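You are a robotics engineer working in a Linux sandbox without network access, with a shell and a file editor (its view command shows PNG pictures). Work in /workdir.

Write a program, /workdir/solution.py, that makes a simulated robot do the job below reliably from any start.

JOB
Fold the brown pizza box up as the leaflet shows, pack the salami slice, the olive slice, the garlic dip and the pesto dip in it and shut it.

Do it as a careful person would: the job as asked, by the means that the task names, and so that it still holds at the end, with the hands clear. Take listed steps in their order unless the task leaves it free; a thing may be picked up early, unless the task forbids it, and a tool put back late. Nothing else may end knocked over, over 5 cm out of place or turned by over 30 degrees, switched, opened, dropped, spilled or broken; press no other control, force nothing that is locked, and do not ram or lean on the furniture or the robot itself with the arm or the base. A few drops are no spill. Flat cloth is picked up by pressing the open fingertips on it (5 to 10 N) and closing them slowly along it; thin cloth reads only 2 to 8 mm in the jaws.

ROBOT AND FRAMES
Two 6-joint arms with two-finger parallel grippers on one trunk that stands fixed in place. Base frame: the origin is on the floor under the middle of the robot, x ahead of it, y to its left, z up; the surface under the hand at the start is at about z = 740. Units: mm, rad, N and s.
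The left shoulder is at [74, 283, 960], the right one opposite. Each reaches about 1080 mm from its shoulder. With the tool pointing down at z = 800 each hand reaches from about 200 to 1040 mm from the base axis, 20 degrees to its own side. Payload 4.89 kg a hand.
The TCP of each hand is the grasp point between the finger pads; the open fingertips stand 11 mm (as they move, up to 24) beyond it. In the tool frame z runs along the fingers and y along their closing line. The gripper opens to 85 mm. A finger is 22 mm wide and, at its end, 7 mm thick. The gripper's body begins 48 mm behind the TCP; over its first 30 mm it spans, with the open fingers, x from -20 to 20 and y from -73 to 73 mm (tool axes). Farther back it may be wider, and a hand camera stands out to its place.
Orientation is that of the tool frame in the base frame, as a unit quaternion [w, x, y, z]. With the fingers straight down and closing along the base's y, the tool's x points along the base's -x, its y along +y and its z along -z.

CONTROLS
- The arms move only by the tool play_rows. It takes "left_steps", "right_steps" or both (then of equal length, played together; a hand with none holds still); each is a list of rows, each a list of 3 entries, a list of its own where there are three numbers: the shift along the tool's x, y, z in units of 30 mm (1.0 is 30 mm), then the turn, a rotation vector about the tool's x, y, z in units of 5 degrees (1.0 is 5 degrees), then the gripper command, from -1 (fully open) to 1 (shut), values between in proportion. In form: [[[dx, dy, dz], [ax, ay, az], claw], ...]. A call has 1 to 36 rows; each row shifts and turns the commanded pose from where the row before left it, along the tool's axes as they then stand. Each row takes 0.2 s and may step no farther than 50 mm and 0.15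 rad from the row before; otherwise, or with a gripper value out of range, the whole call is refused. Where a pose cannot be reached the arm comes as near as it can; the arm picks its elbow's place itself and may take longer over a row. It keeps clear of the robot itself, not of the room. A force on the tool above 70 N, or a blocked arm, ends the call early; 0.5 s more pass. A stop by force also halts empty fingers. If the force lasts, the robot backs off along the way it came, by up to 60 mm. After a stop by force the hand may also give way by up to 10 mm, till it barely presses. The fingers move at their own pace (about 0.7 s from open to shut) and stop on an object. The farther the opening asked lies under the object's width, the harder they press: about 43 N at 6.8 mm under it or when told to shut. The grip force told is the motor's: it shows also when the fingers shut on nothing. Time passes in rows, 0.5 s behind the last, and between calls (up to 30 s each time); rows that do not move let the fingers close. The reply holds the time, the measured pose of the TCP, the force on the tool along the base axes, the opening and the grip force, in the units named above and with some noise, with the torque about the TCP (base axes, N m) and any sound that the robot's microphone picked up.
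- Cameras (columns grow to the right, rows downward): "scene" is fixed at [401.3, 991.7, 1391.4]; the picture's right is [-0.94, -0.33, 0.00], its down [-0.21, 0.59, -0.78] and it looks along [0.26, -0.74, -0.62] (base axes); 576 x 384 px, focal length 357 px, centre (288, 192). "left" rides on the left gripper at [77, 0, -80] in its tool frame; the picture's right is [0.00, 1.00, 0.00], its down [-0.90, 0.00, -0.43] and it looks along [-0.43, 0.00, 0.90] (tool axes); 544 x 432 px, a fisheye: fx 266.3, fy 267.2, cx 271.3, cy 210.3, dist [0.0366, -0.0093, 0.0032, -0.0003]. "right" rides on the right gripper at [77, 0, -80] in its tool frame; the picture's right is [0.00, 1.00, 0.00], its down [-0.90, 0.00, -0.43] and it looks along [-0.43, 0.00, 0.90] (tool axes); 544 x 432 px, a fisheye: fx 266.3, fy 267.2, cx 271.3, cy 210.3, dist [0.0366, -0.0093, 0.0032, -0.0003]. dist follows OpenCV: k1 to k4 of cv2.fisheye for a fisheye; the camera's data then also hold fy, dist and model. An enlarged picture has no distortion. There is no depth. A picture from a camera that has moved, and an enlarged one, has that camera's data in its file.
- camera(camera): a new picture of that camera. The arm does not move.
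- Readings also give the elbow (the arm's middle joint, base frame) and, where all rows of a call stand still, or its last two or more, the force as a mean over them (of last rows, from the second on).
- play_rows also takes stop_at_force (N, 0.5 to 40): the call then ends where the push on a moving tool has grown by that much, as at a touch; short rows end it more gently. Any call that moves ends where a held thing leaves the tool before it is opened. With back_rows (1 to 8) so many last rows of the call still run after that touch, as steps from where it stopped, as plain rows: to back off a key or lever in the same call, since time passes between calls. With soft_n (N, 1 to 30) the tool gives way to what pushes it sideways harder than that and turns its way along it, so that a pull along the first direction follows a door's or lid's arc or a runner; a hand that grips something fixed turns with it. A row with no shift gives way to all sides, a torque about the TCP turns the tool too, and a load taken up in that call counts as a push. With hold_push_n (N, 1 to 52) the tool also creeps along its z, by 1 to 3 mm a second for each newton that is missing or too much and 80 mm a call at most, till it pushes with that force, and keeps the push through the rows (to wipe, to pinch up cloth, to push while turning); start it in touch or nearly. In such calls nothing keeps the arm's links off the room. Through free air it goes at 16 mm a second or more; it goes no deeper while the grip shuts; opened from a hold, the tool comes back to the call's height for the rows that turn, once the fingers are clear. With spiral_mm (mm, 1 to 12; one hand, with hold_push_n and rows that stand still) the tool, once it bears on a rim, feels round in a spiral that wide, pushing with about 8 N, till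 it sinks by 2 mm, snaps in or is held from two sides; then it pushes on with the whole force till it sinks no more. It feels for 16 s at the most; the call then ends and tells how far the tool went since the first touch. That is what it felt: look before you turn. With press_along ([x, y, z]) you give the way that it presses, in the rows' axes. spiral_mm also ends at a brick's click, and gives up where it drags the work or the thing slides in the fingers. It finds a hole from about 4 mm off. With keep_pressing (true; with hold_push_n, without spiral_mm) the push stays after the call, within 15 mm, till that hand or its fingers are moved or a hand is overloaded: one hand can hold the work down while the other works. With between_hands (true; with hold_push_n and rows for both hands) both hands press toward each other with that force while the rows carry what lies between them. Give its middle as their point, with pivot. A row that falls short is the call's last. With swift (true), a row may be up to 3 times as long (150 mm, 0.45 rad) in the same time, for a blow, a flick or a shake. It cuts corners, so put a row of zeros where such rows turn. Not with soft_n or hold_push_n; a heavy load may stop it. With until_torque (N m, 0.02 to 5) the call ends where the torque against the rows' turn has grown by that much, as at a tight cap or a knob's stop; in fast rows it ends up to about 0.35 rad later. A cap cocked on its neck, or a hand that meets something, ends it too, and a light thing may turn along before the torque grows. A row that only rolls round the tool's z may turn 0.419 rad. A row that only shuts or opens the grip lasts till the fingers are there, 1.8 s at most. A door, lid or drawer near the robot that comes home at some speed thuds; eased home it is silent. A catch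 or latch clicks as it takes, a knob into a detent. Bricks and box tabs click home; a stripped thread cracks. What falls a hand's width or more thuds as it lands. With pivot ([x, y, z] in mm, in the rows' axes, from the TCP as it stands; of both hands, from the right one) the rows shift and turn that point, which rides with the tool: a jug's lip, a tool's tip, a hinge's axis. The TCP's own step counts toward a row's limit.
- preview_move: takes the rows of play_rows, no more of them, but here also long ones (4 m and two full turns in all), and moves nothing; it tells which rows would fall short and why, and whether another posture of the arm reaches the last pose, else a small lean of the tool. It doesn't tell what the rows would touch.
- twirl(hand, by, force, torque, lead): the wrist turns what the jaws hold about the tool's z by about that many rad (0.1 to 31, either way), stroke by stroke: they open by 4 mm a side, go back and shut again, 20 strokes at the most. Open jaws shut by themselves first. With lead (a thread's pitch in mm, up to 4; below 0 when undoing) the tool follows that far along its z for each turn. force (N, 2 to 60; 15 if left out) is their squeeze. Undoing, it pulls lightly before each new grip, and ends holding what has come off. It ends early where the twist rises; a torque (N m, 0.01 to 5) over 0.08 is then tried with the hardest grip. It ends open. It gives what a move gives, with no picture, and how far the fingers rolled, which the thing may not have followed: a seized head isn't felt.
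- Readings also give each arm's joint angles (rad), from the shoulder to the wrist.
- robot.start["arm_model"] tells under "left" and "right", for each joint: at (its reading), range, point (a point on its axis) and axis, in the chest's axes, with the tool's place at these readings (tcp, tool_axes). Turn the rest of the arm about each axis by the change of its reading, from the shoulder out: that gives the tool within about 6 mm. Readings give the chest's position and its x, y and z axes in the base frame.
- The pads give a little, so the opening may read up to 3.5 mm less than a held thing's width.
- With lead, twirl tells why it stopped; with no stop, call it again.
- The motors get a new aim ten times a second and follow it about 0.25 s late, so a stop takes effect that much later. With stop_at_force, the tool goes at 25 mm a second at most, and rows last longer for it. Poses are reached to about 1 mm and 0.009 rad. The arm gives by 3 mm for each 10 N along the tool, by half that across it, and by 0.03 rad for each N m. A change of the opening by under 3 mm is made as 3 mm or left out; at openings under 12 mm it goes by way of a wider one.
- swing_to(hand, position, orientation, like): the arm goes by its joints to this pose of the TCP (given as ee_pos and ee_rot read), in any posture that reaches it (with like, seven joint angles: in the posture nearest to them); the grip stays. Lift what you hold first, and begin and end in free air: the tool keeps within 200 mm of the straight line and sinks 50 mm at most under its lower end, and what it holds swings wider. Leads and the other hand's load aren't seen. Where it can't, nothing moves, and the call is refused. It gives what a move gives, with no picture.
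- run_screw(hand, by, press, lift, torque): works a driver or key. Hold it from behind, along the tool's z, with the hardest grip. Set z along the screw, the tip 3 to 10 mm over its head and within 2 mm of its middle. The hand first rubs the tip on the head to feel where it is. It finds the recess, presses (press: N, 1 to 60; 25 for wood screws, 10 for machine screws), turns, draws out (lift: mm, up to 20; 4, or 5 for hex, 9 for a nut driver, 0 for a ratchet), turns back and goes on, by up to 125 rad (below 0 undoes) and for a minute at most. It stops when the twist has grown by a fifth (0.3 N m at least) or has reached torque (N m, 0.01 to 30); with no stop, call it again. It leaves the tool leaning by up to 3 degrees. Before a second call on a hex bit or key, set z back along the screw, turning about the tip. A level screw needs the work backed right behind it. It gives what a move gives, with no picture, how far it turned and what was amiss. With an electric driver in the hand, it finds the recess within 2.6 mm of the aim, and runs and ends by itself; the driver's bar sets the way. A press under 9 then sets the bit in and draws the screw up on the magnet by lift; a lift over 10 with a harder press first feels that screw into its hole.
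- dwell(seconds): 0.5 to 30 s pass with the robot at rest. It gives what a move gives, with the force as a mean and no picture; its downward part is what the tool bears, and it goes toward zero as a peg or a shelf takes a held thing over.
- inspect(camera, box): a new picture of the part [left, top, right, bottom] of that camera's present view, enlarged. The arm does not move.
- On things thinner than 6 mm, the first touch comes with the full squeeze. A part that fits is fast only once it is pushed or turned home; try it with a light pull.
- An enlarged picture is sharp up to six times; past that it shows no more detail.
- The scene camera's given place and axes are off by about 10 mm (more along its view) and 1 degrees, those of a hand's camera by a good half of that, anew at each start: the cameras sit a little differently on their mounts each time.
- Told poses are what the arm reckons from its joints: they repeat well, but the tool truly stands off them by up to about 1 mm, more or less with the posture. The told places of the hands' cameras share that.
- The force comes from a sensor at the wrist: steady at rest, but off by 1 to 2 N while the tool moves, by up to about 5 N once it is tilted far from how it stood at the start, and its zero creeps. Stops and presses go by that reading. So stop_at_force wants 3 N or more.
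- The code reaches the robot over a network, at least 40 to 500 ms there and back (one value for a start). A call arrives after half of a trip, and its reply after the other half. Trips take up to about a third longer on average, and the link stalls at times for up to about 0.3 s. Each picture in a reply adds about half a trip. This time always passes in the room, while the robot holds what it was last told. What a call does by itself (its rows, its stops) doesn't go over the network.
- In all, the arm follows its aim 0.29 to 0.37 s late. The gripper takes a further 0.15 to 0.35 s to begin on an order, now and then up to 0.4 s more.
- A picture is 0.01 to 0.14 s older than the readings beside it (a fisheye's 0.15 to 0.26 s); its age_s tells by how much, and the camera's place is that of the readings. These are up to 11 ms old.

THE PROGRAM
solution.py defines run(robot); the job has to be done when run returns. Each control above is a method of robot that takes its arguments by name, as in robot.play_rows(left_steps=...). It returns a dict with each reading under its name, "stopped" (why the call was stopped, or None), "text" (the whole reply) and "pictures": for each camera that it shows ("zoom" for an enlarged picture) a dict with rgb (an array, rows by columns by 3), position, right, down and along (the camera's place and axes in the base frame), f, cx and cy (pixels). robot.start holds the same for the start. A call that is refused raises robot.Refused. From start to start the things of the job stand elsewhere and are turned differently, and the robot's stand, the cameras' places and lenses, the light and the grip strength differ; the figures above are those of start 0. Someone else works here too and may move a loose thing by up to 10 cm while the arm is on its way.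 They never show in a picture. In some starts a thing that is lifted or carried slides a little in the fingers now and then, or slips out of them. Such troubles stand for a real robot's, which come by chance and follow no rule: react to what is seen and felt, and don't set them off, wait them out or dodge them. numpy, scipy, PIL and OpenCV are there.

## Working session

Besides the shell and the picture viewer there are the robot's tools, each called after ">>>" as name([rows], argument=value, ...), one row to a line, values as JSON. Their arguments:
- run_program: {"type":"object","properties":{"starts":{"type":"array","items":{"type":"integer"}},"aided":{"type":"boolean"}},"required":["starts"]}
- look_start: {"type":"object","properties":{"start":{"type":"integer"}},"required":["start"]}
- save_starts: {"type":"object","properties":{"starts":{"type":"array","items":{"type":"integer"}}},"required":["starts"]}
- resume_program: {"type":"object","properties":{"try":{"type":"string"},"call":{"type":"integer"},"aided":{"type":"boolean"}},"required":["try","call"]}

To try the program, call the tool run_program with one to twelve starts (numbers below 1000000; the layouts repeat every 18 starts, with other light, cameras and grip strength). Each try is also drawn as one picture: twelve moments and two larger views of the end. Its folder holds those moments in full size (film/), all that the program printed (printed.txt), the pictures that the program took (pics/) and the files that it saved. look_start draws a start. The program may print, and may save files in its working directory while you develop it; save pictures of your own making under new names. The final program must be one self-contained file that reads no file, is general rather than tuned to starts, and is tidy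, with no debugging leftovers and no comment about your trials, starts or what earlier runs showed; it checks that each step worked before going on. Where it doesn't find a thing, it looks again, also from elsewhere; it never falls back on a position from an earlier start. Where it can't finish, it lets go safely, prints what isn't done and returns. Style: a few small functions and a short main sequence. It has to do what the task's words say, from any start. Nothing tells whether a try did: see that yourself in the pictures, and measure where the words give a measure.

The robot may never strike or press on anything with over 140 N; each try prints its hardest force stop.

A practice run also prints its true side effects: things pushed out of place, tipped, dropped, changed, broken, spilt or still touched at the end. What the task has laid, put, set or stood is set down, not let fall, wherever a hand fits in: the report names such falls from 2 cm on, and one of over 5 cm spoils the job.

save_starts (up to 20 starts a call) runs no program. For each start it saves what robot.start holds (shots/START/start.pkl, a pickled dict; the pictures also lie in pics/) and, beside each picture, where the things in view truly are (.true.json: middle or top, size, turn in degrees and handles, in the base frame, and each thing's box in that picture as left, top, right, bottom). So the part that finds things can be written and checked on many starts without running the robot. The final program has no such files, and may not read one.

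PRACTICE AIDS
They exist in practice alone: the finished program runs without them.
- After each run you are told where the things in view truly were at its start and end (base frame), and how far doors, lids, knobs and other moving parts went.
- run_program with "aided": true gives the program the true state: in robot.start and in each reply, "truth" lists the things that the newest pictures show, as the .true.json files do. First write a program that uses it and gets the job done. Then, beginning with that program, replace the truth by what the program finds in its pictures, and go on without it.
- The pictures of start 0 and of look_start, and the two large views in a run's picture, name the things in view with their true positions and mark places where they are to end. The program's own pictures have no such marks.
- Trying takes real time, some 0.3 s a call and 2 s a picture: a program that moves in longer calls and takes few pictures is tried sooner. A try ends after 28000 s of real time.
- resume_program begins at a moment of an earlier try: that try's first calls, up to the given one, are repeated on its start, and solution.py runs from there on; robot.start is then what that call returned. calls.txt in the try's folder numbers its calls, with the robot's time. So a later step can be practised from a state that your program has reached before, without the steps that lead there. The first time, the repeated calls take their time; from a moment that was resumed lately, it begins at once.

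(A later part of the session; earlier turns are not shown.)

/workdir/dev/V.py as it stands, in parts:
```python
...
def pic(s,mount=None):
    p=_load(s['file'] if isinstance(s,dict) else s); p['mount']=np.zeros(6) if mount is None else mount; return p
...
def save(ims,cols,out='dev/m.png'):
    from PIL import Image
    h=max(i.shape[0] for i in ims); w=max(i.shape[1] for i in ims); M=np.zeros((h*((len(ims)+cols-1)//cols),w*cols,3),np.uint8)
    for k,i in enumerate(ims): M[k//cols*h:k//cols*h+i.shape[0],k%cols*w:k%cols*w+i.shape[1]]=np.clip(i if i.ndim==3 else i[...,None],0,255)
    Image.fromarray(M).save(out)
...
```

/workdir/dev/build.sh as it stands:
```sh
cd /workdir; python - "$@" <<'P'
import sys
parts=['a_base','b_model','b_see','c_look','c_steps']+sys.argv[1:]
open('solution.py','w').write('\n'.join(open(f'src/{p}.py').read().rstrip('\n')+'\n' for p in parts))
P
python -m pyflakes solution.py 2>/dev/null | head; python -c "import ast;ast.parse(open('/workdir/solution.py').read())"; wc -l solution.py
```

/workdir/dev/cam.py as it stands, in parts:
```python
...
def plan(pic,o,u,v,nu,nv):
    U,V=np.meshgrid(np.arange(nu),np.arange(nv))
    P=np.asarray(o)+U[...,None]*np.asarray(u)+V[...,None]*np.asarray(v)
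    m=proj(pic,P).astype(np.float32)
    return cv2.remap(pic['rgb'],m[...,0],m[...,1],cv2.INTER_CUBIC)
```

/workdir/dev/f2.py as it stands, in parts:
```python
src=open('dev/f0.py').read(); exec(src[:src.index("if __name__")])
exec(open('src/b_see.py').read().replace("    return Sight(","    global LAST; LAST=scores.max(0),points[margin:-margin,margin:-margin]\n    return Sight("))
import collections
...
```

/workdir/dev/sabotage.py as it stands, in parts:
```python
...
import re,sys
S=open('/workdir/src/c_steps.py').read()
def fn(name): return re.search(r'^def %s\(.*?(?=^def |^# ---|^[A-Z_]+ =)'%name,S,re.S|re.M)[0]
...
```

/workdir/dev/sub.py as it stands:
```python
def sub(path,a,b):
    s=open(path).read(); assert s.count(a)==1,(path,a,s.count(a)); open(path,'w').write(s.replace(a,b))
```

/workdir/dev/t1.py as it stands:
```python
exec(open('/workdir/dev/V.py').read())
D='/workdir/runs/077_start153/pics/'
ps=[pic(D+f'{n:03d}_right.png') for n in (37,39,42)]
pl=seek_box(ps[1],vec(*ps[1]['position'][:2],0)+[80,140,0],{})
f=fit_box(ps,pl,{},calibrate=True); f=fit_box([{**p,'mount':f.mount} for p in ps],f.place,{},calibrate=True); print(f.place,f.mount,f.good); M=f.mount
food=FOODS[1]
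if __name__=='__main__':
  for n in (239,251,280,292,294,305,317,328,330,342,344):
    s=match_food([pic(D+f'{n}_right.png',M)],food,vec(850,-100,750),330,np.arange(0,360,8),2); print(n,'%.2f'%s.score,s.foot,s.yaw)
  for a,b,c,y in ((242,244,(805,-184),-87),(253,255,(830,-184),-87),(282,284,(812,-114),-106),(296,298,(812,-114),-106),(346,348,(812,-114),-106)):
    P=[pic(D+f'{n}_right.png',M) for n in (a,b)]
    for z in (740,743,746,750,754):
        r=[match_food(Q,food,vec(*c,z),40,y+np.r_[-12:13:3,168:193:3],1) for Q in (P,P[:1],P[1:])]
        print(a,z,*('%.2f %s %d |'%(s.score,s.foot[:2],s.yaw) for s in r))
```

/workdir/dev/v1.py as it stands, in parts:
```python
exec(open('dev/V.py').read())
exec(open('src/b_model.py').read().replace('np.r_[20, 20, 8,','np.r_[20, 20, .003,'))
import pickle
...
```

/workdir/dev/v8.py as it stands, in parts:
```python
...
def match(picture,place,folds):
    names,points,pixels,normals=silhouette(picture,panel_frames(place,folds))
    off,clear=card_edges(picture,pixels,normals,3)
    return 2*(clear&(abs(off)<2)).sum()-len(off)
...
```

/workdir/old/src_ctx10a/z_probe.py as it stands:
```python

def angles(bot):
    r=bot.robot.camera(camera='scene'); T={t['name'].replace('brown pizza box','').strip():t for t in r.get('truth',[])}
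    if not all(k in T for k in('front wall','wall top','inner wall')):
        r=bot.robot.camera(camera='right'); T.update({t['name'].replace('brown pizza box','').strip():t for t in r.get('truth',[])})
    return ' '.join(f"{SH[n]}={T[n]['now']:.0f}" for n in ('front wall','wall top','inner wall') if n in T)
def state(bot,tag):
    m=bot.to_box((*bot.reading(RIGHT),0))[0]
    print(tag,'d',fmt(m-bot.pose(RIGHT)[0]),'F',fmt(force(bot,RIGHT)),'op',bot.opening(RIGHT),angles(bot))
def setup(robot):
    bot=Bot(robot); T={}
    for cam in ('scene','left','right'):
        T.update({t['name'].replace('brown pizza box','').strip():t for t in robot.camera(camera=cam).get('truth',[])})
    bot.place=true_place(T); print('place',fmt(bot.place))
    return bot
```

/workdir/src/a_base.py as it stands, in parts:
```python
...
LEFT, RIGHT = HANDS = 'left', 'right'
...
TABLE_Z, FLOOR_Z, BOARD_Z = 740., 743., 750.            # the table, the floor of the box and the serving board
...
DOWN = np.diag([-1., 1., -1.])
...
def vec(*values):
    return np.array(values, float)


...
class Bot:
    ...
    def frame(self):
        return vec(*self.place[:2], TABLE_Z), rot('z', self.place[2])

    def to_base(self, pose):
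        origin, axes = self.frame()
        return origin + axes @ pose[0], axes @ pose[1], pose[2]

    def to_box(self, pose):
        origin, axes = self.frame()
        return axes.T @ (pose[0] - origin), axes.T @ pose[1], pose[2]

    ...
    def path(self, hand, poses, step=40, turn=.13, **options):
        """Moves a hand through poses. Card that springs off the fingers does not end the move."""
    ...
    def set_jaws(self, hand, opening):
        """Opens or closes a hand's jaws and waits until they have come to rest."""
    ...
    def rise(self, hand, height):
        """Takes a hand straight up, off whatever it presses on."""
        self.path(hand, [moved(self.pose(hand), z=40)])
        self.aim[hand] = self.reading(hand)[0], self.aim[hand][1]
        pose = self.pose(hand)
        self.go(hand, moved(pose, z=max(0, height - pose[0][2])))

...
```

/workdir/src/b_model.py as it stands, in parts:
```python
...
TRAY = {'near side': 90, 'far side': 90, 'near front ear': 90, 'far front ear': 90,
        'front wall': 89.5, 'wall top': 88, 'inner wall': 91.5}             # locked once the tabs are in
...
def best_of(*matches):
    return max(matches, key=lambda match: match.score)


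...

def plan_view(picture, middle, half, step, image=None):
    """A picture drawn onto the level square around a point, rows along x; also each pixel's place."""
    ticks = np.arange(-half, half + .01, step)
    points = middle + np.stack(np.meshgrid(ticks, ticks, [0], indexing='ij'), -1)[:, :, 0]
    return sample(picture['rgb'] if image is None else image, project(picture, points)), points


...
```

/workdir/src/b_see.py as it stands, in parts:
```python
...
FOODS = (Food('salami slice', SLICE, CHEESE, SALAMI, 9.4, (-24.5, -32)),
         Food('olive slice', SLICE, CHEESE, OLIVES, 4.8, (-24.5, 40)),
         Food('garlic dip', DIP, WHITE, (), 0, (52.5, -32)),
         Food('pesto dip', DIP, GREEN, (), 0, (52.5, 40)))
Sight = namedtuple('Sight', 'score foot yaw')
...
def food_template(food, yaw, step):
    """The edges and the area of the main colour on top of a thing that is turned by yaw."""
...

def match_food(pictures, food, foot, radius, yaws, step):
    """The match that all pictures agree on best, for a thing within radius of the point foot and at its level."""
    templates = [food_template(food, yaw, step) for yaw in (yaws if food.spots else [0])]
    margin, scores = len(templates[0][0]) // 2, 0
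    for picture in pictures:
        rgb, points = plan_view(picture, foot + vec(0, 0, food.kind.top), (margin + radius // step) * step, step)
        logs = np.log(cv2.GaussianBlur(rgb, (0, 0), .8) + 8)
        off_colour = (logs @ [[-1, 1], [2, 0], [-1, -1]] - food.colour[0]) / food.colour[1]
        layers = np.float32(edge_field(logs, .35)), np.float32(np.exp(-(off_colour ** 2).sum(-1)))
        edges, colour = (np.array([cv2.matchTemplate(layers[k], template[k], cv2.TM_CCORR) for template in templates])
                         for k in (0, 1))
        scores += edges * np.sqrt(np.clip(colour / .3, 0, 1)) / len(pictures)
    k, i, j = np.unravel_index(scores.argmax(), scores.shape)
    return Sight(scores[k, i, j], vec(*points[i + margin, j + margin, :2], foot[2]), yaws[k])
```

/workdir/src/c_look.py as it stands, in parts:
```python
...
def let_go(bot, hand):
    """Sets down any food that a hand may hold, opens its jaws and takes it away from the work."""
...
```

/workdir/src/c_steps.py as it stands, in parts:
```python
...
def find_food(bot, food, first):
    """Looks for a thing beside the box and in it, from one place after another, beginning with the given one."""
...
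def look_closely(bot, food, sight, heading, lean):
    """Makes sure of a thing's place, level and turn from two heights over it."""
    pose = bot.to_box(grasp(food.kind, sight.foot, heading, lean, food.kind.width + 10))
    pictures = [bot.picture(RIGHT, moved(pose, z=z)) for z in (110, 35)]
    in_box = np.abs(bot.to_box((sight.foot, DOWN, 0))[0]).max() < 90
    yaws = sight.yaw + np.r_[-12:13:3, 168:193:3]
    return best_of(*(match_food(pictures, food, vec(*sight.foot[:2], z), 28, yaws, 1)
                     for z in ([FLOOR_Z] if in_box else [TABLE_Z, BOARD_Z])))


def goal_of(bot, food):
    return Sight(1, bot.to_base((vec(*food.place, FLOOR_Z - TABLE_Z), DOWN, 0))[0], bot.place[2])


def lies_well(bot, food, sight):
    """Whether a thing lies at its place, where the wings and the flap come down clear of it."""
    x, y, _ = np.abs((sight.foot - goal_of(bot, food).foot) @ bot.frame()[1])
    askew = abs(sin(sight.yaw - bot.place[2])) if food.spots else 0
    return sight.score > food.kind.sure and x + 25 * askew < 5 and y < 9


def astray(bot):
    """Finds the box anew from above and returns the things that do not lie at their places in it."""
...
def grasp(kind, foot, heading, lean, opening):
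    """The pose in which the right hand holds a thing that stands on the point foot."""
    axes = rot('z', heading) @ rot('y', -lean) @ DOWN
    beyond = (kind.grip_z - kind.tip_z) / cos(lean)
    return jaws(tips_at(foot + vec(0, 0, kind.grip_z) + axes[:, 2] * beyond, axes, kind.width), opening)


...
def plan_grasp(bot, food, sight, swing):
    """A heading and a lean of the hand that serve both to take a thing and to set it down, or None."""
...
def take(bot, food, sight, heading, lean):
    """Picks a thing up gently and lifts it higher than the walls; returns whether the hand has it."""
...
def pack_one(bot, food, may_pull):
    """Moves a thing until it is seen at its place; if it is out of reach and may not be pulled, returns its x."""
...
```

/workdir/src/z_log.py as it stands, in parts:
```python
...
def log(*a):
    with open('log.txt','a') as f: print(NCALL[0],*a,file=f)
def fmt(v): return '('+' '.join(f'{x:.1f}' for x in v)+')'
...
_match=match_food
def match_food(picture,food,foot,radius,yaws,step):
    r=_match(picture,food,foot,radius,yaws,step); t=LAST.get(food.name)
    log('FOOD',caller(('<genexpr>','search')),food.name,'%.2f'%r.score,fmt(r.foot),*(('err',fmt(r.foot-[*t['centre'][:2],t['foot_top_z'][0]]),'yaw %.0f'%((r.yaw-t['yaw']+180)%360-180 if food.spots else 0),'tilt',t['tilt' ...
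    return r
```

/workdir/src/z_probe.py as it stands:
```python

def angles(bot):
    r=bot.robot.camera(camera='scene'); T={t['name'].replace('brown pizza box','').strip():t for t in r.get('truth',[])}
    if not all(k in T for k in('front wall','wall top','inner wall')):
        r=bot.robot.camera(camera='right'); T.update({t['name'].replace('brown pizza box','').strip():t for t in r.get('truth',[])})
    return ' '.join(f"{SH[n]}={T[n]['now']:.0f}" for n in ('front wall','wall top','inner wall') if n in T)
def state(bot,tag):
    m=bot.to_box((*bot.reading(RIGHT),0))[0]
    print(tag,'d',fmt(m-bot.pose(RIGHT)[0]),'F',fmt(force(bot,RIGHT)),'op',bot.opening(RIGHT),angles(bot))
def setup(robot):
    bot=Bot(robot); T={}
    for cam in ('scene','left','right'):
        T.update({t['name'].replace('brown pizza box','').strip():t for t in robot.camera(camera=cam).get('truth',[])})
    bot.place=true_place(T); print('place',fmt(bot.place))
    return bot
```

```bash
cd /workdir; python - <<'P'
exec(open('dev/sub.py').read())
sub('src/b_model.py','''def plan_view(picture, middle, half, step, image=None):
    """A picture drawn onto the level square around a point, rows along x; also each pixel's place."""
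    ticks = np.arange(-half, half + .01, step)
    points = middle + np.stack(np.meshgrid(ticks, ticks, [0], indexing='ij'), -1)[:, :, 0]
''','''def plan_view(picture, middle, half, step, image=None, axes=np.eye(3)):
    """A picture drawn onto the square around a point, rows along x; also each pixel's place."""
    ticks = np.arange(-half, half + .01, step)
    points = middle + np.stack(np.meshgrid(ticks, ticks, [0], indexing='ij'), -1)[:, :, 0] @ axes.T
''')
sub('src/b_see.py','''def match_food(pictures, food, foot, radius, yaws, step):
    """The match that all pictures agree on best, for a thing within radius of the point foot and at its level."""
    templates = [food_template(food, yaw, step) for yaw in (yaws if food.spots else [0])]
    margin, scores = len(templates[0][0]) // 2, 0
    for picture in pictures:
        rgb, points = plan_view(picture, foot + vec(0, 0, food.kind.top), (margin + radius // step) * step, step)
''','''def match_food(pictures, food, foot, radius, yaws, step, tilt=(0, 0)):
    """The match that all pictures agree on best, for a thing within radius of the point foot and in its plane."""
    templates = [food_template(food, yaw, step) for yaw in (yaws if food.spots else [0])]
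    axes = Rotation.from_rotvec([*tilt, 0], degrees=True).as_matrix()
    top, margin, scores = food.kind.top * axes[:, 2], len(templates[0][0]) // 2, 0
    for picture in pictures:
        rgb, points = plan_view(picture, foot + top, (margin + radius // step) * step, step, axes=axes)
''')
sub('src/b_see.py','''    return Sight(scores[k, i, j], vec(*points[i + margin, j + margin, :2], foot[2]), yaws[k])
''','''    return Sight(scores[k, i, j], points[i + margin, j + margin] - top, yaws[k])


def match_tilted(pictures, food, sight):
    """Raises and tilts the plane of a match for as long as the match gets better."""
    tilt = vec(0, 0)
    for _ in range(12):
        steps = [sign * step for step in np.diag([6, 6, 3]) for sign in (1, -1)]
        tries = [match_food(pictures, food, sight.foot + [0, 0, z], 10, sight.yaw + vec(-3, 0, 3), 1, tilt + turn)
                 for *turn, z in steps]
        best = np.argmax([match.score for match in tries])
        if tries[best].score <= sight.score:
            break
        sight, tilt = tries[best], tilt + steps[best][:2]
    return sight
''')
P
cat > dev/t2.py <<'E'
__name__='x'
exec(open('/workdir/dev/t1.py').read())
_m=match_food; TL=[]
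def match_food(*a):
    r=_m(*a); TL.append((r.score,a[6] if len(a)>6 else None)); return r
for a,b,c,y in ((242,244,(805,-184),-87),(253,255,(830,-184),-87),(282,284,(812,-114),-106),(296,298,(812,-114),-106),(307,310,(812,-114),-106),(346,348,(812,-114),-106)):
    P=[pic(D+f'{n}_right.png',M) for n in (a,b)]
    s=best_of(*(match_food(P,food,vec(*c,z),28,y+np.r_[-12:13:3,168:193:3],1) for z in (740,750))); t=time.time(); TL.clear()
    r=match_tilted(P,food,s); print(a,'%.2f'%s.score,s.foot,s.yaw,'-> %.2f'%r.score,r.foot,r.yaw,max(TL,key=lambda q:q[0])[1],len(TL),'%.1fs'%(time.time()-t))
E
python dev/t2.py
```

```text
[759.3  137.93  -1.63] [ 2.99  1.58 -4.09  0.1  -0.04 -0.1 ] True
242 0.38 [ 804. -183.  750.] -87 -> 0.39 [ 804. -180.  744.] -87.0 [0. 0.] 18 1.0s
253 0.79 [ 834. -192.  750.] -90 -> 0.79 [ 834. -192.  750.] -90 [0. 0.] 6 0.3s
282 0.41 [ 813. -107.  740.] -106 -> 0.69 [ 811.   -115.89  750.35] -106.0 [-12.   0.] 36 1.2s
296 0.39 [ 813. -107.  740.] -106 -> 0.68 [ 811.04 -115.88  750.56] -106.0 [-12.   0.] 48 1.6s
307 0.38 [ 813. -107.  740.] -106 -> 0.68 [ 812.   -115.89  750.35] -106.0 [-12.   0.] 36 2.0s
346 0.38 [ 813. -107.  740.] -106 -> 0.67 [ 811.   -115.89  750.35] -106.0 [-12.   0.] 36 2.1s
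```

```bash
cd /workdir; python - <<'P'
exec(open('dev/sub.py').read())
sub('src/b_see.py','''    """Raises and tilts the plane of a match for as long as the match gets better."""
    tilt = vec(0, 0)
    for _ in range(12):
        steps = [sign * step for step in np.diag([6, 6, 3]) for sign in (1, -1)]
        tries = [match_food(pictures, food, sight.foot + [0, 0, z], 10, sight.yaw + vec(-3, 0, 3), 1, tilt + turn)
                 for *turn, z in steps]
        best = np.argmax([match.score for match in tries])
        if tries[best].score <= sight.score:
            break
        sight, tilt = tries[best], tilt + steps[best][:2]
    return sight
''','''    """Where a level match is weak, raises and tilts its plane while that helps: what fell may lie on an edge."""
    best, tilt = sight, vec(0, 0)
    steps = [sign * step for step in np.diag([6, 6, 3]) for sign in (1, -1)]
    for _ in range(12 if sight.score < food.kind.sure + .15 else 0):
        tries = [match_food(pictures, food, best.foot + [0, 0, z], 10, best.yaw + vec(-3, 0, 3), 1, tilt + turn)
                 for *turn, z in steps]
        k = np.argmax([match.score for match in tries])
        if tries[k].score <= best.score:
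            break
        best, tilt = tries[k], tilt + steps[k][:2]
    return best if best.score > sight.score + .1 else sight
''')
sub('src/c_steps.py','''    return best_of(*(match_food(pictures, food, vec(*sight.foot[:2], z), 28, yaws, 1)
                     for z in ([FLOOR_Z] if in_box else [TABLE_Z, BOARD_Z])))
''','''    return match_tilted(pictures, food, best_of(*(match_food(pictures, food, vec(*sight.foot[:2], z), 28, yaws, 1)
                                                  for z in ([FLOOR_Z] if in_box else [TABLE_Z, BOARD_Z]))))
''')
sub('src/c_steps.py','''    x, y, _ = np.abs((sight.foot - goal_of(bot, food).foot) @ bot.frame()[1])
''','''    x, y, z = np.abs((sight.foot - goal_of(bot, food).foot) @ bot.frame()[1])
''')
sub('src/c_steps.py','x + 25 * askew < 5 and y < 9','x + 25 * askew < 5 and y < 9 and z < 5')
sub('src/z_log.py','''def match_food(picture,food,foot,radius,yaws,step):
    r=_match(picture,food,foot,radius,yaws,step); t=LAST.get(food.name)
''','''_tilted=match_tilted
def match_tilted(p,food,s):
    r=_tilted(p,food,s); t=LAST.get(food.name)
    if r is not s: log('TILTED',food.name,'%.2f -> %.2f'%(s.score,r.score),fmt(r.foot),*((t['centre'],t['tilt']) if t else ()))
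    return r
def match_food(picture,food,foot,radius,yaws,step,*tilt):
    r=_match(picture,food,foot,radius,yaws,step,*tilt); t=LAST.get(food.name)
    if tilt: return r
''')
P
cat > src/z_p1.py <<'E'

def truth_of(bot,food):
    for cam in ('right','scene','left'):
        for t in bot.robot.camera(camera=cam).get('truth',[]):
            if t['name']==food.name: return fmt(bot.to_box((vec(*t['centre']),DOWN,0))[0])+' tilt %s'%t['tilt']
    return 'unseen'
DROP=[None]
_put=put
def put(bot,food,lean):
    if DROP[0] is None: return _put(bot,food,lean)
    x,y,yaw=DROP[0]; DROP[0]=None
    foot=bot.to_base((vec(x,y,72),DOWN,0))[0]
    bot.path(RIGHT,[bot.to_box(grasp(food.kind,foot,bot.place[2]+yaw,lean,food.kind.squeeze))],step=25)
    bot.set_jaws(RIGHT,food.kind.width+8); bot.rise(RIGHT,130)
    print('  dropped',truth_of(bot,food),end=' '); log('DROPPED')
def trial(bot,food,where):
    print(food.name,where,end=''); n=len(SHOTS); log('TRIAL',food.name,where)
    try:
        s=find_food(bot,food,0); plan=plan_grasp(bot,food,s,0); s=look_closely(bot,food,s,*plan)
        if take(bot,food,s,*plan): DROP[0]=where; put(bot,food,plan[1])
        n=len(SHOTS); pack_one(bot,food,True); print('-> ok',len(SHOTS)-n,'pics',truth_of(bot,food)); return True
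    except Unfinished as e:
        print('-> FAIL',e,len(SHOTS)-n,'pics',truth_of(bot,food)); let_go(bot,RIGHT)
def run(robot):
    bot=setup(robot); bot.edge=650; bot.mount[RIGHT]=vec(2.99,1.58,-4.09,.1,-.04,-.1)
    bot.folds={**TRAY,'near back ear':85,'far back ear':85,'lid':1,'back wall':37.5,'near wing':93,'far wing':93,'flap':66}
    bot.set_jaws(RIGHT,85); astray(bot); print(fmt(bot.place))
    for k,where in TRIALS:
        if not trial(bot,FOODS[k],where): break
TRIALS=[(0,(-30,-262,-90)),(0,(-70,-275,-60)),(0,(-20,-125,-20)),(0,(-25,-108,-10)),(1,(-24,-5,0)),(1,(-24,-50,-10)),(1,(-24,-80,-10))]
E
bash dev/build.sh z_log z_probe z_p1; awk '$1>=155 && $1<=175' runs/077_start153/calls.txt | tr '\n' ';'
```

```text
1279 solution.py
155 537.7 s play_rows;156 550.6 s dwell;157 553.5 s play_rows;158 557.9 s play_rows;159 558.2 s camera;160 563.4 s play_rows;161 567.3 s play_rows;162 571.7 s play_rows;163 582.6 s dwell;164 585.8 s play_rows;165 588.6 s play_rows;166 589.0 s camera;167 592.3 s play_rows;168 593.5 s play_rows;169 595.0 s play_rows;170 597.8 s play_rows;171 602.4 s play_rows;172 602.8 s camera;173 607.9 s play_rows;174 608.3 s camera;175 610.3 s play_rows;
```

>>> resume_program(try="077_start153", call=172, aided=true)

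```text
start 153: the program ran to its end; ended at 1240 s after 383 calls; force stops 0; side effects: pz salami was dropped, not set down; salami slice was let fall 6 cm into its place; olive slice was let fall 4 cm into its place; picture: runs/089_start153/film.png
truly, at the start (base frame, mm): brown pizza box middle [826.0, 96.0, 741.0], turned -9.0 degrees; salami slice middle [723.0, -188.0, 760.0], turned -87.0 degrees; brown pizza box inside top [827.0, 98.0, 743.0], turned -9.0 degrees; olive slice middle [805.0, -184.0, 760.0], turned -87.0 degrees; garlic dip middle [886.0, -145.0, 763.0], turned -87.0 degrees; pesto dip middle [929.0, -213.0, 763.0], turned -87.0 degrees; bristle head middle [678.0, -475.0, 759.0], turned -90.0 degrees; brown pizza box left back ear middle [731.0, 235.0, 741.0], turned to 0.0 degrees (shut 90.0, open 0.0); soap valve middle [748.0, -405.0, 752.0], turned -90.0 degrees; brown pizza box left lid wing middle [760.0, 352.0, 741.0], turned to 0.0 degrees (shut 90.0, open 0.0); brown pizza box left side middle [711.0, 115.0, 741.0], turned to 0.0 degrees (shut 90.0, open 0.0); brown pizza box back wall middle [846.0, 216.0, 741.0], turned to -0.0 degrees (shut 90.0, open 0.0); pump spring middle [778.0, -475.0, 753.0], turned -90.0 degrees; brown pizza box lid middle [865.0, 331.0, 741.0], turned to 0.0 degrees (shut 90.0, open 0.0); serving board middle [823.0, -183.0, 745.0], turned -87.0 degrees; pump piston middle [848.0, -430.0, 754.0], turned -90.0 degrees
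truly, at the end (base frame, mm): brown pizza box middle [741.0, 215.0, 741.0], turned 17.0 degrees; salami slice middle [759.0, 92.0, 750.0], turned -163.0 degrees; brown pizza box inside top [741.0, 217.0, 743.0], turned 17.0 degrees; olive slice middle [756.0, 90.0, 770.0], turned -163.0 degrees; garlic dip middle [886.0, -145.0, 763.0], turned -87.0 degrees; pesto dip middle [929.0, -213.0, 763.0], turned -87.0 degrees; brown pizza box wall top middle [769.0, 126.0, 792.0], turned to 90.1 degrees (shut 90.0, open 0.0); brown pizza box lid flap middle [655.0, 493.0, 886.0], turned to 65.7 degrees (shut 90.0, open 0.0); brown pizza box front wall middle [770.0, 123.0, 767.0], turned to 89.4 degrees (shut 90.0, open 0.0); brown pizza box inner wall middle [768.0, 130.0, 767.0], turned to 89.1 degrees (shut 90.0, open 0.0); brown pizza box right lid wing middle [762.0, 440.0, 836.0], turned to 93.3 degrees (shut 90.0, open 0.0); brown pizza box left side middle [654.0, 188.0, 767.0], turned to 89.7 degrees (shut 90.0, open 0.0); brown pizza box lid middle [677.0, 422.0, 817.0], turned to 0.2 degrees (shut 90.0, open 0.0); brown pizza box left lid wing middle [598.0, 389.0, 836.0], turned to 93.3 degrees (shut 90.0, open 0.0); brown pizza box right side middle [829.0, 242.0, 767.0], turned to 90.4 degrees (shut 90.0, open 0.0); brown pizza box left back ear middle [652.0, 288.0, 767.0], turned to 85.0 degrees (shut 90.0, open 0.0)
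truly, parts that move: brown pizza box left back ear turns from 90 (shut) to 0 (open) degrees: 0 at the start, -7.7 to 143.6 on the way, 85 at the end; brown pizza box left lid wing turns from 90 (shut) to 0 (open) degrees: 0 at the start, 0 to 156.1 on the way, 93.3 at the end; brown pizza box left side turns from 90 (shut) to 0 (open) degrees: 0 at the start, 0 to 138.3 on the way, 89.7 at the end; brown pizza box back wall turns from 90 (shut) to 0 (open) degrees: -0 at the start, -0 to 88.3 on the way, 32.1 at the end; brown pizza box lid turns from 90 (shut) to 0 (open) degrees: 0 at the start, -0.5 to 13.7 on the way, 0.2 at the end; brown pizza box right back ear turns from 90 (shut) to 0 (open) degrees: 0 at the start, -6.1 to 144.2 on the way, 85.9 at the end; brown pizza box right side turns from 90 (shut) to 0 (open) degrees: 0 at the start, 0 to 137.5 on the way, 90.4 at the end; brown pizza box right lid wing turns from 90 (shut) to 0 (open) degrees: 0 at the start, -0.1 to 156 on the way, 93.3 at the end
place (765.0 136.3 20.6)
(765.8 137.5 20.8)
salami slice (-30, -262, -90)  dropped (-18.8 -239.4 17.0) tilt 7 -> ok 8 pics (-24.1 -33.1 13.0) tilt 0
salami slice (-70, -275, -60)  dropped (-47.9 -223.0 15.0) tilt 9 -> ok 19 pics (-22.8 -32.5 10.0) tilt 0
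salami slice (-20, -125, -20)-> ok 3 pics (-22.4 -31.6 10.0) tilt 0
salami slice (-25, -108, -10)  dropped (-21.7 -29.7 10.0) tilt 0 -> ok 3 pics (-21.7 -29.7 10.0) tilt 0
olive slice (-24, -5, 0)  dropped (-23.9 -12.9 30.0) tilt 3 -> FAIL the olive slice cannot be brought to its place 29 pics (-26.0 -41.0 30.0) tilt 2
```

```bash
cd /workdir; grep -E "TRIAL|DROPPED|FOOD|TILTED|take|put|let_go" runs/089_start153/log.txt | awk 'NR>28' | sed -E 's/ \| \([^)]*\)//; s/ d \([^)]*\)//' | cut -c1-150 | head -150
```

```text
45 take r (20.5 -177.7 96.9) F (0.2 0.2 -1.1) op 46.4 0.5 
46 put r (-28.6 -32.4 97.2) F (-0.5 0.2 -0.7) op 46.4 0.9 
47 put r (-27.8 -32.7 28.6) F (0.6 0.2 1.8) op 46.4 1.7 
50 put r (-28.0 -32.6 66.7) F (-0.5 0.1 -0.3) op 54.4 0.0 
51 put r (-27.9 -32.5 110.0) F (-0.7 0.2 -0.5) op 54.4 0.1 
55 FOOD look_closely salami slice 0.72 (755.2 98.9 743.0) err (0.2 0.9 0.0) yaw -0 tilt 0
57 TRIAL salami slice (-70, -275, -60)
59 FOOD find_food salami slice 0.68 (752.0 91.5 750.0) err (-3.0 -6.5 7.0) yaw -1 tilt 0
63 FOOD look_closely salami slice 0.69 (756.0 98.5 743.0) err (1.0 0.5 0.0) yaw -1 tilt 0
64 take r (-27.0 -33.4 60.0) F (-0.5 -0.0 -0.3) op 60.9 0.0 
65 take r (-26.8 -32.7 29.2) F (-0.2 0.6 0.0) op 60.9 0.1 TOUCH
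66 take r (-26.6 -33.1 32.4) F (-0.4 0.5 0.1) op 60.9 0.0 
69 take r (-26.8 -33.2 101.4) F (-0.2 0.4 -0.8) op 45.2 1.8 
70 put r (-71.7 -271.5 96.5) F (0.6 0.7 -0.9) op 45.2 1.8 
73 put r (-71.8 -271.8 136.7) F (0.3 0.6 -0.1) op 58.0 0.0 
74 put r (-71.9 -271.8 136.6) F (0.4 0.7 0.1) op 58.0 0.1 
74 DROPPED
76 FOOD find_food salami slice 0.71 (798.0 -88.5 750.0) err (-2.0 -0.5 10.0) yaw 5 tilt 9
80 FOOD look_closely salami slice 0.65 (804.0 -87.5 740.0) err (4.0 0.5 0.0) yaw 2 tilt 9
80 FOOD look_closely salami slice 0.65 (797.0 -86.5 750.0) err (-3.0 1.5 10.0) yaw 2 tilt 9
81 take r (-53.6 -219.1 66.8) F (0.3 0.2 0.3) op 60.0 0.1 
82 take r (-53.7 -219.1 35.0) F (0.1 0.4 0.3) op 60.0 0.0 
83 take r (-53.8 -218.0 35.6) F (-0.1 -0.1 0.4) op 60.0 0.0 
86 take r (-54.4 -218.0 76.3) F (-0.1 0.7 -1.0) op 46.4 1.6 stopped in row 4 (right hand): the held thing left the tool; the commanded pose is now the
87 take r (-54.0 -218.9 96.3) F (-0.1 0.4 -1.0) op 46.4 1.0 
88 put r (-28.5 -32.3 97.0) F (0.1 0.3 -0.7) op 46.4 1.0 
89 put r (-28.1 -32.5 75.7) F (-0.1 0.4 1.2) op 46.8 1.4 TOUCH
90 put r (-28.3 -32.6 75.6) F (-0.1 0.1 1.3) op 46.8 0.9 TOUCH
93 put r (-29.2 -31.6 115.1) F (0.5 0.4 -0.5) op 54.4 0.1 
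94 put r (-28.6 -32.0 115.2) F (-0.0 0.4 -0.3) op 54.4 0.1 
98 FOOD look_closely salami slice 0.40 (739.2 93.9 743.0) err (-2.8 5.9 3.0) yaw -0 tilt 0
101 let_go r (-38.5 -32.2 101.4) F (-0.2 0.3 -0.3) op 77.5 0.0 
102 let_go r (-38.7 -31.4 141.7) F (-0.0 0.2 -0.5) op 77.5 0.1 
103 let_go r (-38.6 -31.3 170.1) F (0.1 0.4 -0.7) op 77.5 0.0 
105 FOOD find_food salami slice 0.65 (742.0 71.5 750.0) err (-3.0 -10.5 10.0) yaw 7 tilt 0
109 FOOD look_closely salami slice 0.69 (743.0 81.5 743.0) err (-2.0 -0.5 3.0) yaw 1 tilt 0
110 take r (-44.8 -44.7 65.5) F (-3.0 -1.1 12.0) op 61.2 2.1 
111 take r (-44.5 -44.3 65.9) F (-1.0 -1.0 3.3) op 60.9 0.3 TOUCH
114 let_go r (-55.4 -44.6 103.2) F (-0.3 0.0 -0.5) op 76.8 0.1 
115 let_go r (-55.3 -44.5 143.2) F (-0.1 0.3 -0.2) op 76.8 0.0 
116 let_go r (-55.6 -44.1 170.6) F (-0.1 0.4 -0.4) op 76.8 0.0 
118 FOOD find_food salami slice 0.55 (742.0 83.5 750.0) err (-3.0 1.5 10.0) yaw -1 tilt 0
122 FOOD look_closely salami slice 0.72 (743.0 81.5 743.0) err (-2.0 -0.5 3.0) yaw -1 tilt 0
123 take r (-45.5 -44.4 60.0) F (-0.4 0.1 -0.4) op 60.4 0.1 
124 take r (-45.1 -44.3 33.5) F (0.4 0.2 0.8) op 60.4 0.2 TOUCH
125 take r (-45.0 -44.2 36.5) F (0.1 0.4 -0.5) op 60.4 0.0 
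129 take r (-45.2 -43.8 47.9) F (0.3 0.5 -0.4) op 46.4 0.0 stopped in row 1 (right hand): the held thing left the tool; the commanded pose is now the 
130 take r (-44.7 -44.4 105.3) F (-0.2 0.3 -0.9) op 46.4 0.1 
134 let_go r (-44.8 -44.3 36.8) F (-0.2 0.3 -0.1) op 46.4 1.4 TOUCH
135 let_go r (-44.6 -44.4 37.5) F (0.1 -0.0 -0.6) op 46.1 0.1 TOUCH
138 let_go r (-55.5 -44.1 76.1) F (0.0 -0.2 -0.7) op 61.2 0.1 
139 let_go r (-55.1 -44.4 115.8) F (-0.2 0.1 -0.7) op 61.2 0.0 
140 let_go r (-54.5 -44.0 170.1) F (-0.2 -0.0 -0.8) op 61.2 0.1 
142 FOOD find_food salami slice 0.52 (744.0 83.5 750.0) err (-2.0 0.5 10.0) yaw -1 tilt 0
146 FOOD look_closely salami slice 0.70 (744.0 83.5 743.0) err (-2.0 0.5 3.0) yaw -1 tilt 0
147 take r (-43.6 -42.6 59.6) F (-0.5 0.2 -0.1) op 60.4 0.0 
148 take r (-43.6 -42.9 34.0) F (-0.3 -0.5 0.3) op 60.4 0.4 TOUCH
151 let_go r (-53.9 -42.9 72.3) F (-0.1 0.1 -0.5) op 75.1 0.1 
152 let_go r (-54.2 -42.8 112.9) F (-0.3 0.1 -0.6) op 75.1 0.0 
153 let_go r (-54.1 -42.7 169.3) F (-0.2 0.3 -0.5) op 75.1 0.0 
155 FOOD find_food salami slice 0.60 (748.0 75.5 750.0) err (2.0 -7.5 10.0) yaw -1 tilt 0
159 FOOD look_closely salami slice 0.71 (744.0 82.5 743.0) err (-2.0 -0.5 3.0) yaw -1 tilt 0
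160 take r (-44.3 -43.8 59.4) F (0.1 -0.1 -0.4) op 60.4 0.0 
161 take r (-44.0 -43.3 30.1) F (0.2 0.0 0.4) op 60.9 0.0 TOUCH
162 take r (-43.8 -43.4 33.1) F (-0.4 -0.2 -0.8) op 60.4 0.1 
165 take r (-44.0 -43.5 102.0) F (0.1 -0.0 -1.0) op 45.2 1.7 
166 put r (-28.5 -32.1 96.6) F (-0.6 0.0 -1.0) op 45.2 1.5 
167 put r (-28.5 -32.4 34.5) F (0.0 0.4 -0.3) op 44.9 1.8 TOUCH
170 put r (-29.4 -32.1 74.3) F (-0.1 -0.2 -0.7) op 54.1 0.1 
171 put r (-29.1 -32.1 110.0) F (-0.1 -0.2 -1.0) op 54.1 0.0 
175 FOOD look_closely salami slice 0.70 (754.2 99.9 743.0) err (-1.8 0.9 3.0) yaw -0 tilt 0
177 TRIAL salami slice (-20, -125, -20)
179 FOOD find_food salami slice 0.65 (752.0 89.5 750.0) err (-4.0 -9.5 10.0) yaw 7 tilt 0
183 FOOD look_closely salami slice 0.72 (755.0 99.5 743.0) err (-1.0 0.5 3.0) yaw 1 tilt 0
184 take r (-28.1 -31.6 60.2) F (0.1 -0.4 -0.2) op 60.4 0.0 
185 take r (-27.8 -31.8 33.1) F (-0.5 -0.0 0.3) op 60.4 0.0 TOUCH
186 take r (-27.9 -31.8 36.4) F (-0.4 -0.0 -0.8) op 60.4 0.1 
189 take r (-27.7 -31.7 47.9) F (0.3 0.1 -1.0) op 46.4 0.0 stopped in row 1 (right hand): the held thing left the tool; the commanded pose is now the 
190 take r (-28.3 -31.7 104.6) F (-0.1 0.1 -0.7) op 46.4 0.0 
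195 FOOD find_food salami slice 0.64 (752.0 91.5 750.0) err (-4.0 -8.5 10.0) yaw -1 tilt 0
199 FOOD look_closely salami slice 0.72 (755.0 100.5 743.0) err (-1.0 0.5 3.0) yaw 2 tilt 0
201 TRIAL salami slice (-25, -108, -10)
203 FOOD find_food salami slice 0.65 (752.0 91.5 750.0) err (-4.0 -8.5 10.0) yaw -1 tilt 0
207 FOOD look_closely salami slice 0.70 (755.0 100.5 743.0) err (-1.0 0.5 3.0) yaw 2 tilt 0
208 take r (-27.6 -31.1 60.1) F (-0.1 -0.2 -0.9) op 60.4 0.1 
209 take r (-27.1 -31.2 33.3) F (-0.9 0.0 -0.1) op 60.4 0.1 TOUCH
210 take r (-27.0 -31.3 36.3) F (-0.3 0.1 -1.3) op 60.4 0.1 
214 take r (-27.3 -31.2 105.4) F (0.1 0.1 -1.7) op 44.9 1.8 
215 put r (-28.0 -50.9 103.0) F (-0.0 0.8 -0.8) op 47.3 0.2 stopped in row 2 (right hand): the held thing left the tool; the commanded pose is now the
216 put r (-28.4 -107.4 97.2) F (-0.3 -0.3 -0.4) op 47.3 0.1 
219 put r (-28.9 -107.6 136.1) F (-0.6 0.2 -0.4) op 58.0 0.0 
220 put r (-28.9 -107.5 136.4) F (-0.4 0.3 -0.4) op 58.0 0.2 
220 DROPPED
222 FOOD find_food salami slice 0.67 (752.0 91.5 750.0) err (-4.0 -10.5 10.0) yaw 4 tilt 0
226 FOOD look_closely salami slice 0.72 (754.0 101.5 743.0) err (-2.0 -0.5 3.0) yaw 1 tilt 0
228 TRIAL olive slice (-24, -5, 0)
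230 FOOD find_food olive slice 0.55 (804.0 -184.5 750.0) err (-1.0 0.5 0.0) yaw -1 tilt 0
234 FOOD look_closely olive slice 0.52 (804.0 -176.5 740.0) err (-1.0 8.5 -10.0) yaw -1 tilt 0
234 FOOD look_closely olive slice 0.73 (804.0 -184.5 750.0) err (-1.0 0.5 0.0) yaw -1 tilt 0
235 take r (-80.1 -318.5 66.5) F (-0.8 -0.2 0.3) op 60.4 0.0 
236 take r (-79.8 -318.3 34.9) F (-0.4 -0.3 0.2) op 60.4 0.0 
237 take r (-79.9 -318.4 35.0) F (-0.4 -0.2 0.1) op 60.4 0.0 
240 take r (-79.7 -319.4 96.7) F (-0.1 -0.3 -1.5) op 44.9 2.1 
241 put r (-28.9 -4.7 96.8) F (-0.5 -0.4 -1.1) op 44.9 2.1 
244 put r (-28.8 -5.1 136.9) F (-0.7 -0.1 -0.5) op 58.5 0.0 
245 put r (-28.8 -5.1 137.0) F (-0.6 0.0 -0.8) op 58.5 0.0 
245 DROPPED
247 FOOD find_food olive slice 0.54 (752.0 127.5 750.0) err (4.0 10.5 -7.0) yaw -3 tilt 3
251 FOOD look_closely olive slice 0.36 (759.0 118.5 743.0) err (11.0 1.5 -14.0) yaw 0 tilt 3
251 TILTED olive slice 0.36 -> 0.70 (750.0 116.5 758.1) [748.0, 117.0, 770.0] 3
252 take r (-25.7 -14.0 75.5) F (-1.0 0.4 -0.6) op 60.0 0.0 
253 take r (-26.0 -13.8 73.3) F (-1.0 0.3 0.6) op 60.0 0.1 TOUCH
256 let_go r (-36.1 -13.1 111.4) F (-0.5 0.3 -1.3) op 75.1 0.0 
257 let_go r (-37.3 -12.8 151.7) F (-0.9 0.7 -0.6) op 75.1 0.0 
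258 let_go r (-36.9 -13.0 170.1) F (-0.1 0.3 -0.5) op 75.1 0.0 
260 FOOD find_food olive slice 0.54 (752.0 127.5 750.0) err (4.0 11.5 -7.0) yaw -3 tilt 3
264 FOOD look_closely olive slice 0.36 (759.0 118.5 743.0) err (11.0 2.5 -14.0) yaw 3 tilt 3
264 TILTED olive slice 0.36 -> 0.71 (752.0 117.5 755.0) [748.0, 116.0, 770.0] 3
265 take r (-24.5 -12.5 72.2) F (0.5 0.8 -0.4) op 60.0 0.1 
266 take r (-24.4 -12.6 71.2) F (-0.4 1.0 -0.9) op 60.0 0.1 TOUCH
269 let_go r (-34.6 -11.9 109.3) F (-0.8 -0.0 -0.9) op 74.8 0.0 
270 let_go r (-34.8 -12.1 149.2) F (-0.1 0.6 -0.6) op 74.8 0.0 
271 let_go r (-34.6 -12.1 171.0) F (-0.5 0.3 -0.9) op 74.8 0.2 
273 FOOD find_food olive slice 0.61 (754.0 115.5 750.0) err (4.0 3.5 -7.0) yaw -4 tilt 2
277 FOOD look_closely olive slice 0.35 (760.0 114.5 743.0) err (10.0 3.5 -14.0) yaw 2 tilt 2
277 TILTED olive slice 0.35 -> 0.67 (754.0 113.5 755.0) [750.0, 111.0, 770.0] 2
278 take r (-23.3 -18.3 71.6) F (-0.6 0.6 -1.0) op 60.0 0.0 
279 take r (-23.2 -18.1 70.0) F (-0.4 -0.1 -1.0) op 60.0 0.2 TOUCH
282 let_go r (-34.1 -17.8 108.5) F (-0.6 0.7 -0.5) op 74.8 0.0 
283 let_go r (-33.9 -17.6 149.1) F (-0.6 0.4 -1.2) op 74.8 0.1 
284 let_go r (-34.0 -17.6 169.9) F (-0.3 0.4 -0.9) op 74.8 0.1 
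286 FOOD find_food olive slice 0.63 (754.0 109.5 750.0) err (3.0 2.5 -7.0) yaw -4 tilt 2
290 FOOD look_closely olive slice 0.37 (761.0 109.5 743.0) err (9.0 4.5 -14.0) yaw 2 tilt 2
290 TILTED olive slice 0.37 -> 0.71 (749.0 107.5 761.3) [752.0, 105.0, 770.0] 2
291 take r (-30.2 -21.6 77.1) F (-0.2 -0.0 -1.2) op 60.0 0.0 
292 take r (-30.5 -21.7 70.3) F (-0.3 0.6 -1.1) op 60.0 0.0 TOUCH
295 let_go r (-40.6 -20.6 109.9) F (-0.6 0.4 -0.8) op 74.8 0.0 
296 let_go r (-40.4 -20.6 149.2) F (-0.5 0.3 -0.7) op 74.8 0.1 
297 let_go r (-40.4 -20.8 170.0) F (-0.7 0.8 -1.2) op 74.8 0.1 
299 FOOD find_food olive slice 0.55 (750.0 113.5 750.0) err (-2.0 10.5 -7.0) yaw -4 tilt 2
303 FOOD look_closely olive slice 0.35 (762.0 104.5 743.0) err (10.0 1.5 -14.0) yaw 2 tilt 2
303 TILTED olive slice 0.35 -> 0.71 (756.0 104.5 755.0) [752.0, 103.0, 770.0] 2
304 take r (-24.7 -27.1 72.4) F (-0.6 1.3 -1.0) op 60.0 0.1 
305 take r (-24.6 -26.9 71.3) F (-0.7 1.0 0.2) op 60.0 0.4 TOUCH
308 let_go r (-35.2 -26.7 109.2) F (-0.4 0.7 -1.1) op 75.1 0.1 
309 let_go r (-35.0 -26.9 149.9) F (-0.2 0.5 -1.0) op 75.1 0.0 
310 let_go r (-35.0 -26.5 169.9) F (-0.6 0.4 -1.1) op 75.1 0.0 
312 FOOD find_food olive slice 0.53 (752.0 111.5 750.0) err (-1.0 11.5 -7.0) yaw -4 tilt 2
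316 FOOD look_closely olive slice 0.37 (764.0 101.5 743.0) err (11.0 1.5 -14.0) yaw 2 tilt 2
316 TILTED olive slice 0.37 -> 0.74 (757.0 101.5 755.0) [753.0, 100.0, 770.0] 2
```

```bash
cd /workdir; ls runs/089_start153/pics | grep right.png | wc -l; python - <<'P'
import pickle,glob,cv2,numpy as np
from PIL import Image
fs=[f for f in sorted(glob.glob('/workdir/runs/089_start153/pics/*right.png')) if '/000_' not in f]
print([f[-13:-10] for f in fs])
sel=[fs[i] for i in (-31,-29,-28,-26,-25,-2)]
m=Image.new('RGB',(1632,864))
for i,f in enumerate(sel): m.paste(Image.open(f),(544*(i%3),432*(i//3)))
m.resize((1224,648)).save('/workdir/dev/m.png')
P
```

```text
89
['214', '217', '221', '223', '225', '227', '241', '243', '245', '247', '255', '257', '259', '273', '276', '279', '281', '283', '285', '297', '300', '302', '304', '320', '322', '330', '332', '334', '343', '345', '347', '368', '370', '372', '382', '384', '386', '400', '402', '405', '407', '409', '412', '424', '426', '428', '431', '433', '435', '437', '452', '454', '456', '458', '461', '463', '465', '467', '480', '482', '484', '486', '495', '497', '499', '508', '511', '513', '522', '524', '526', '535', '537', '539', '549', '551', '553', '562', '564', '566', '568', '577', '579', '582', '584', '593', '595', '597', '605']
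```

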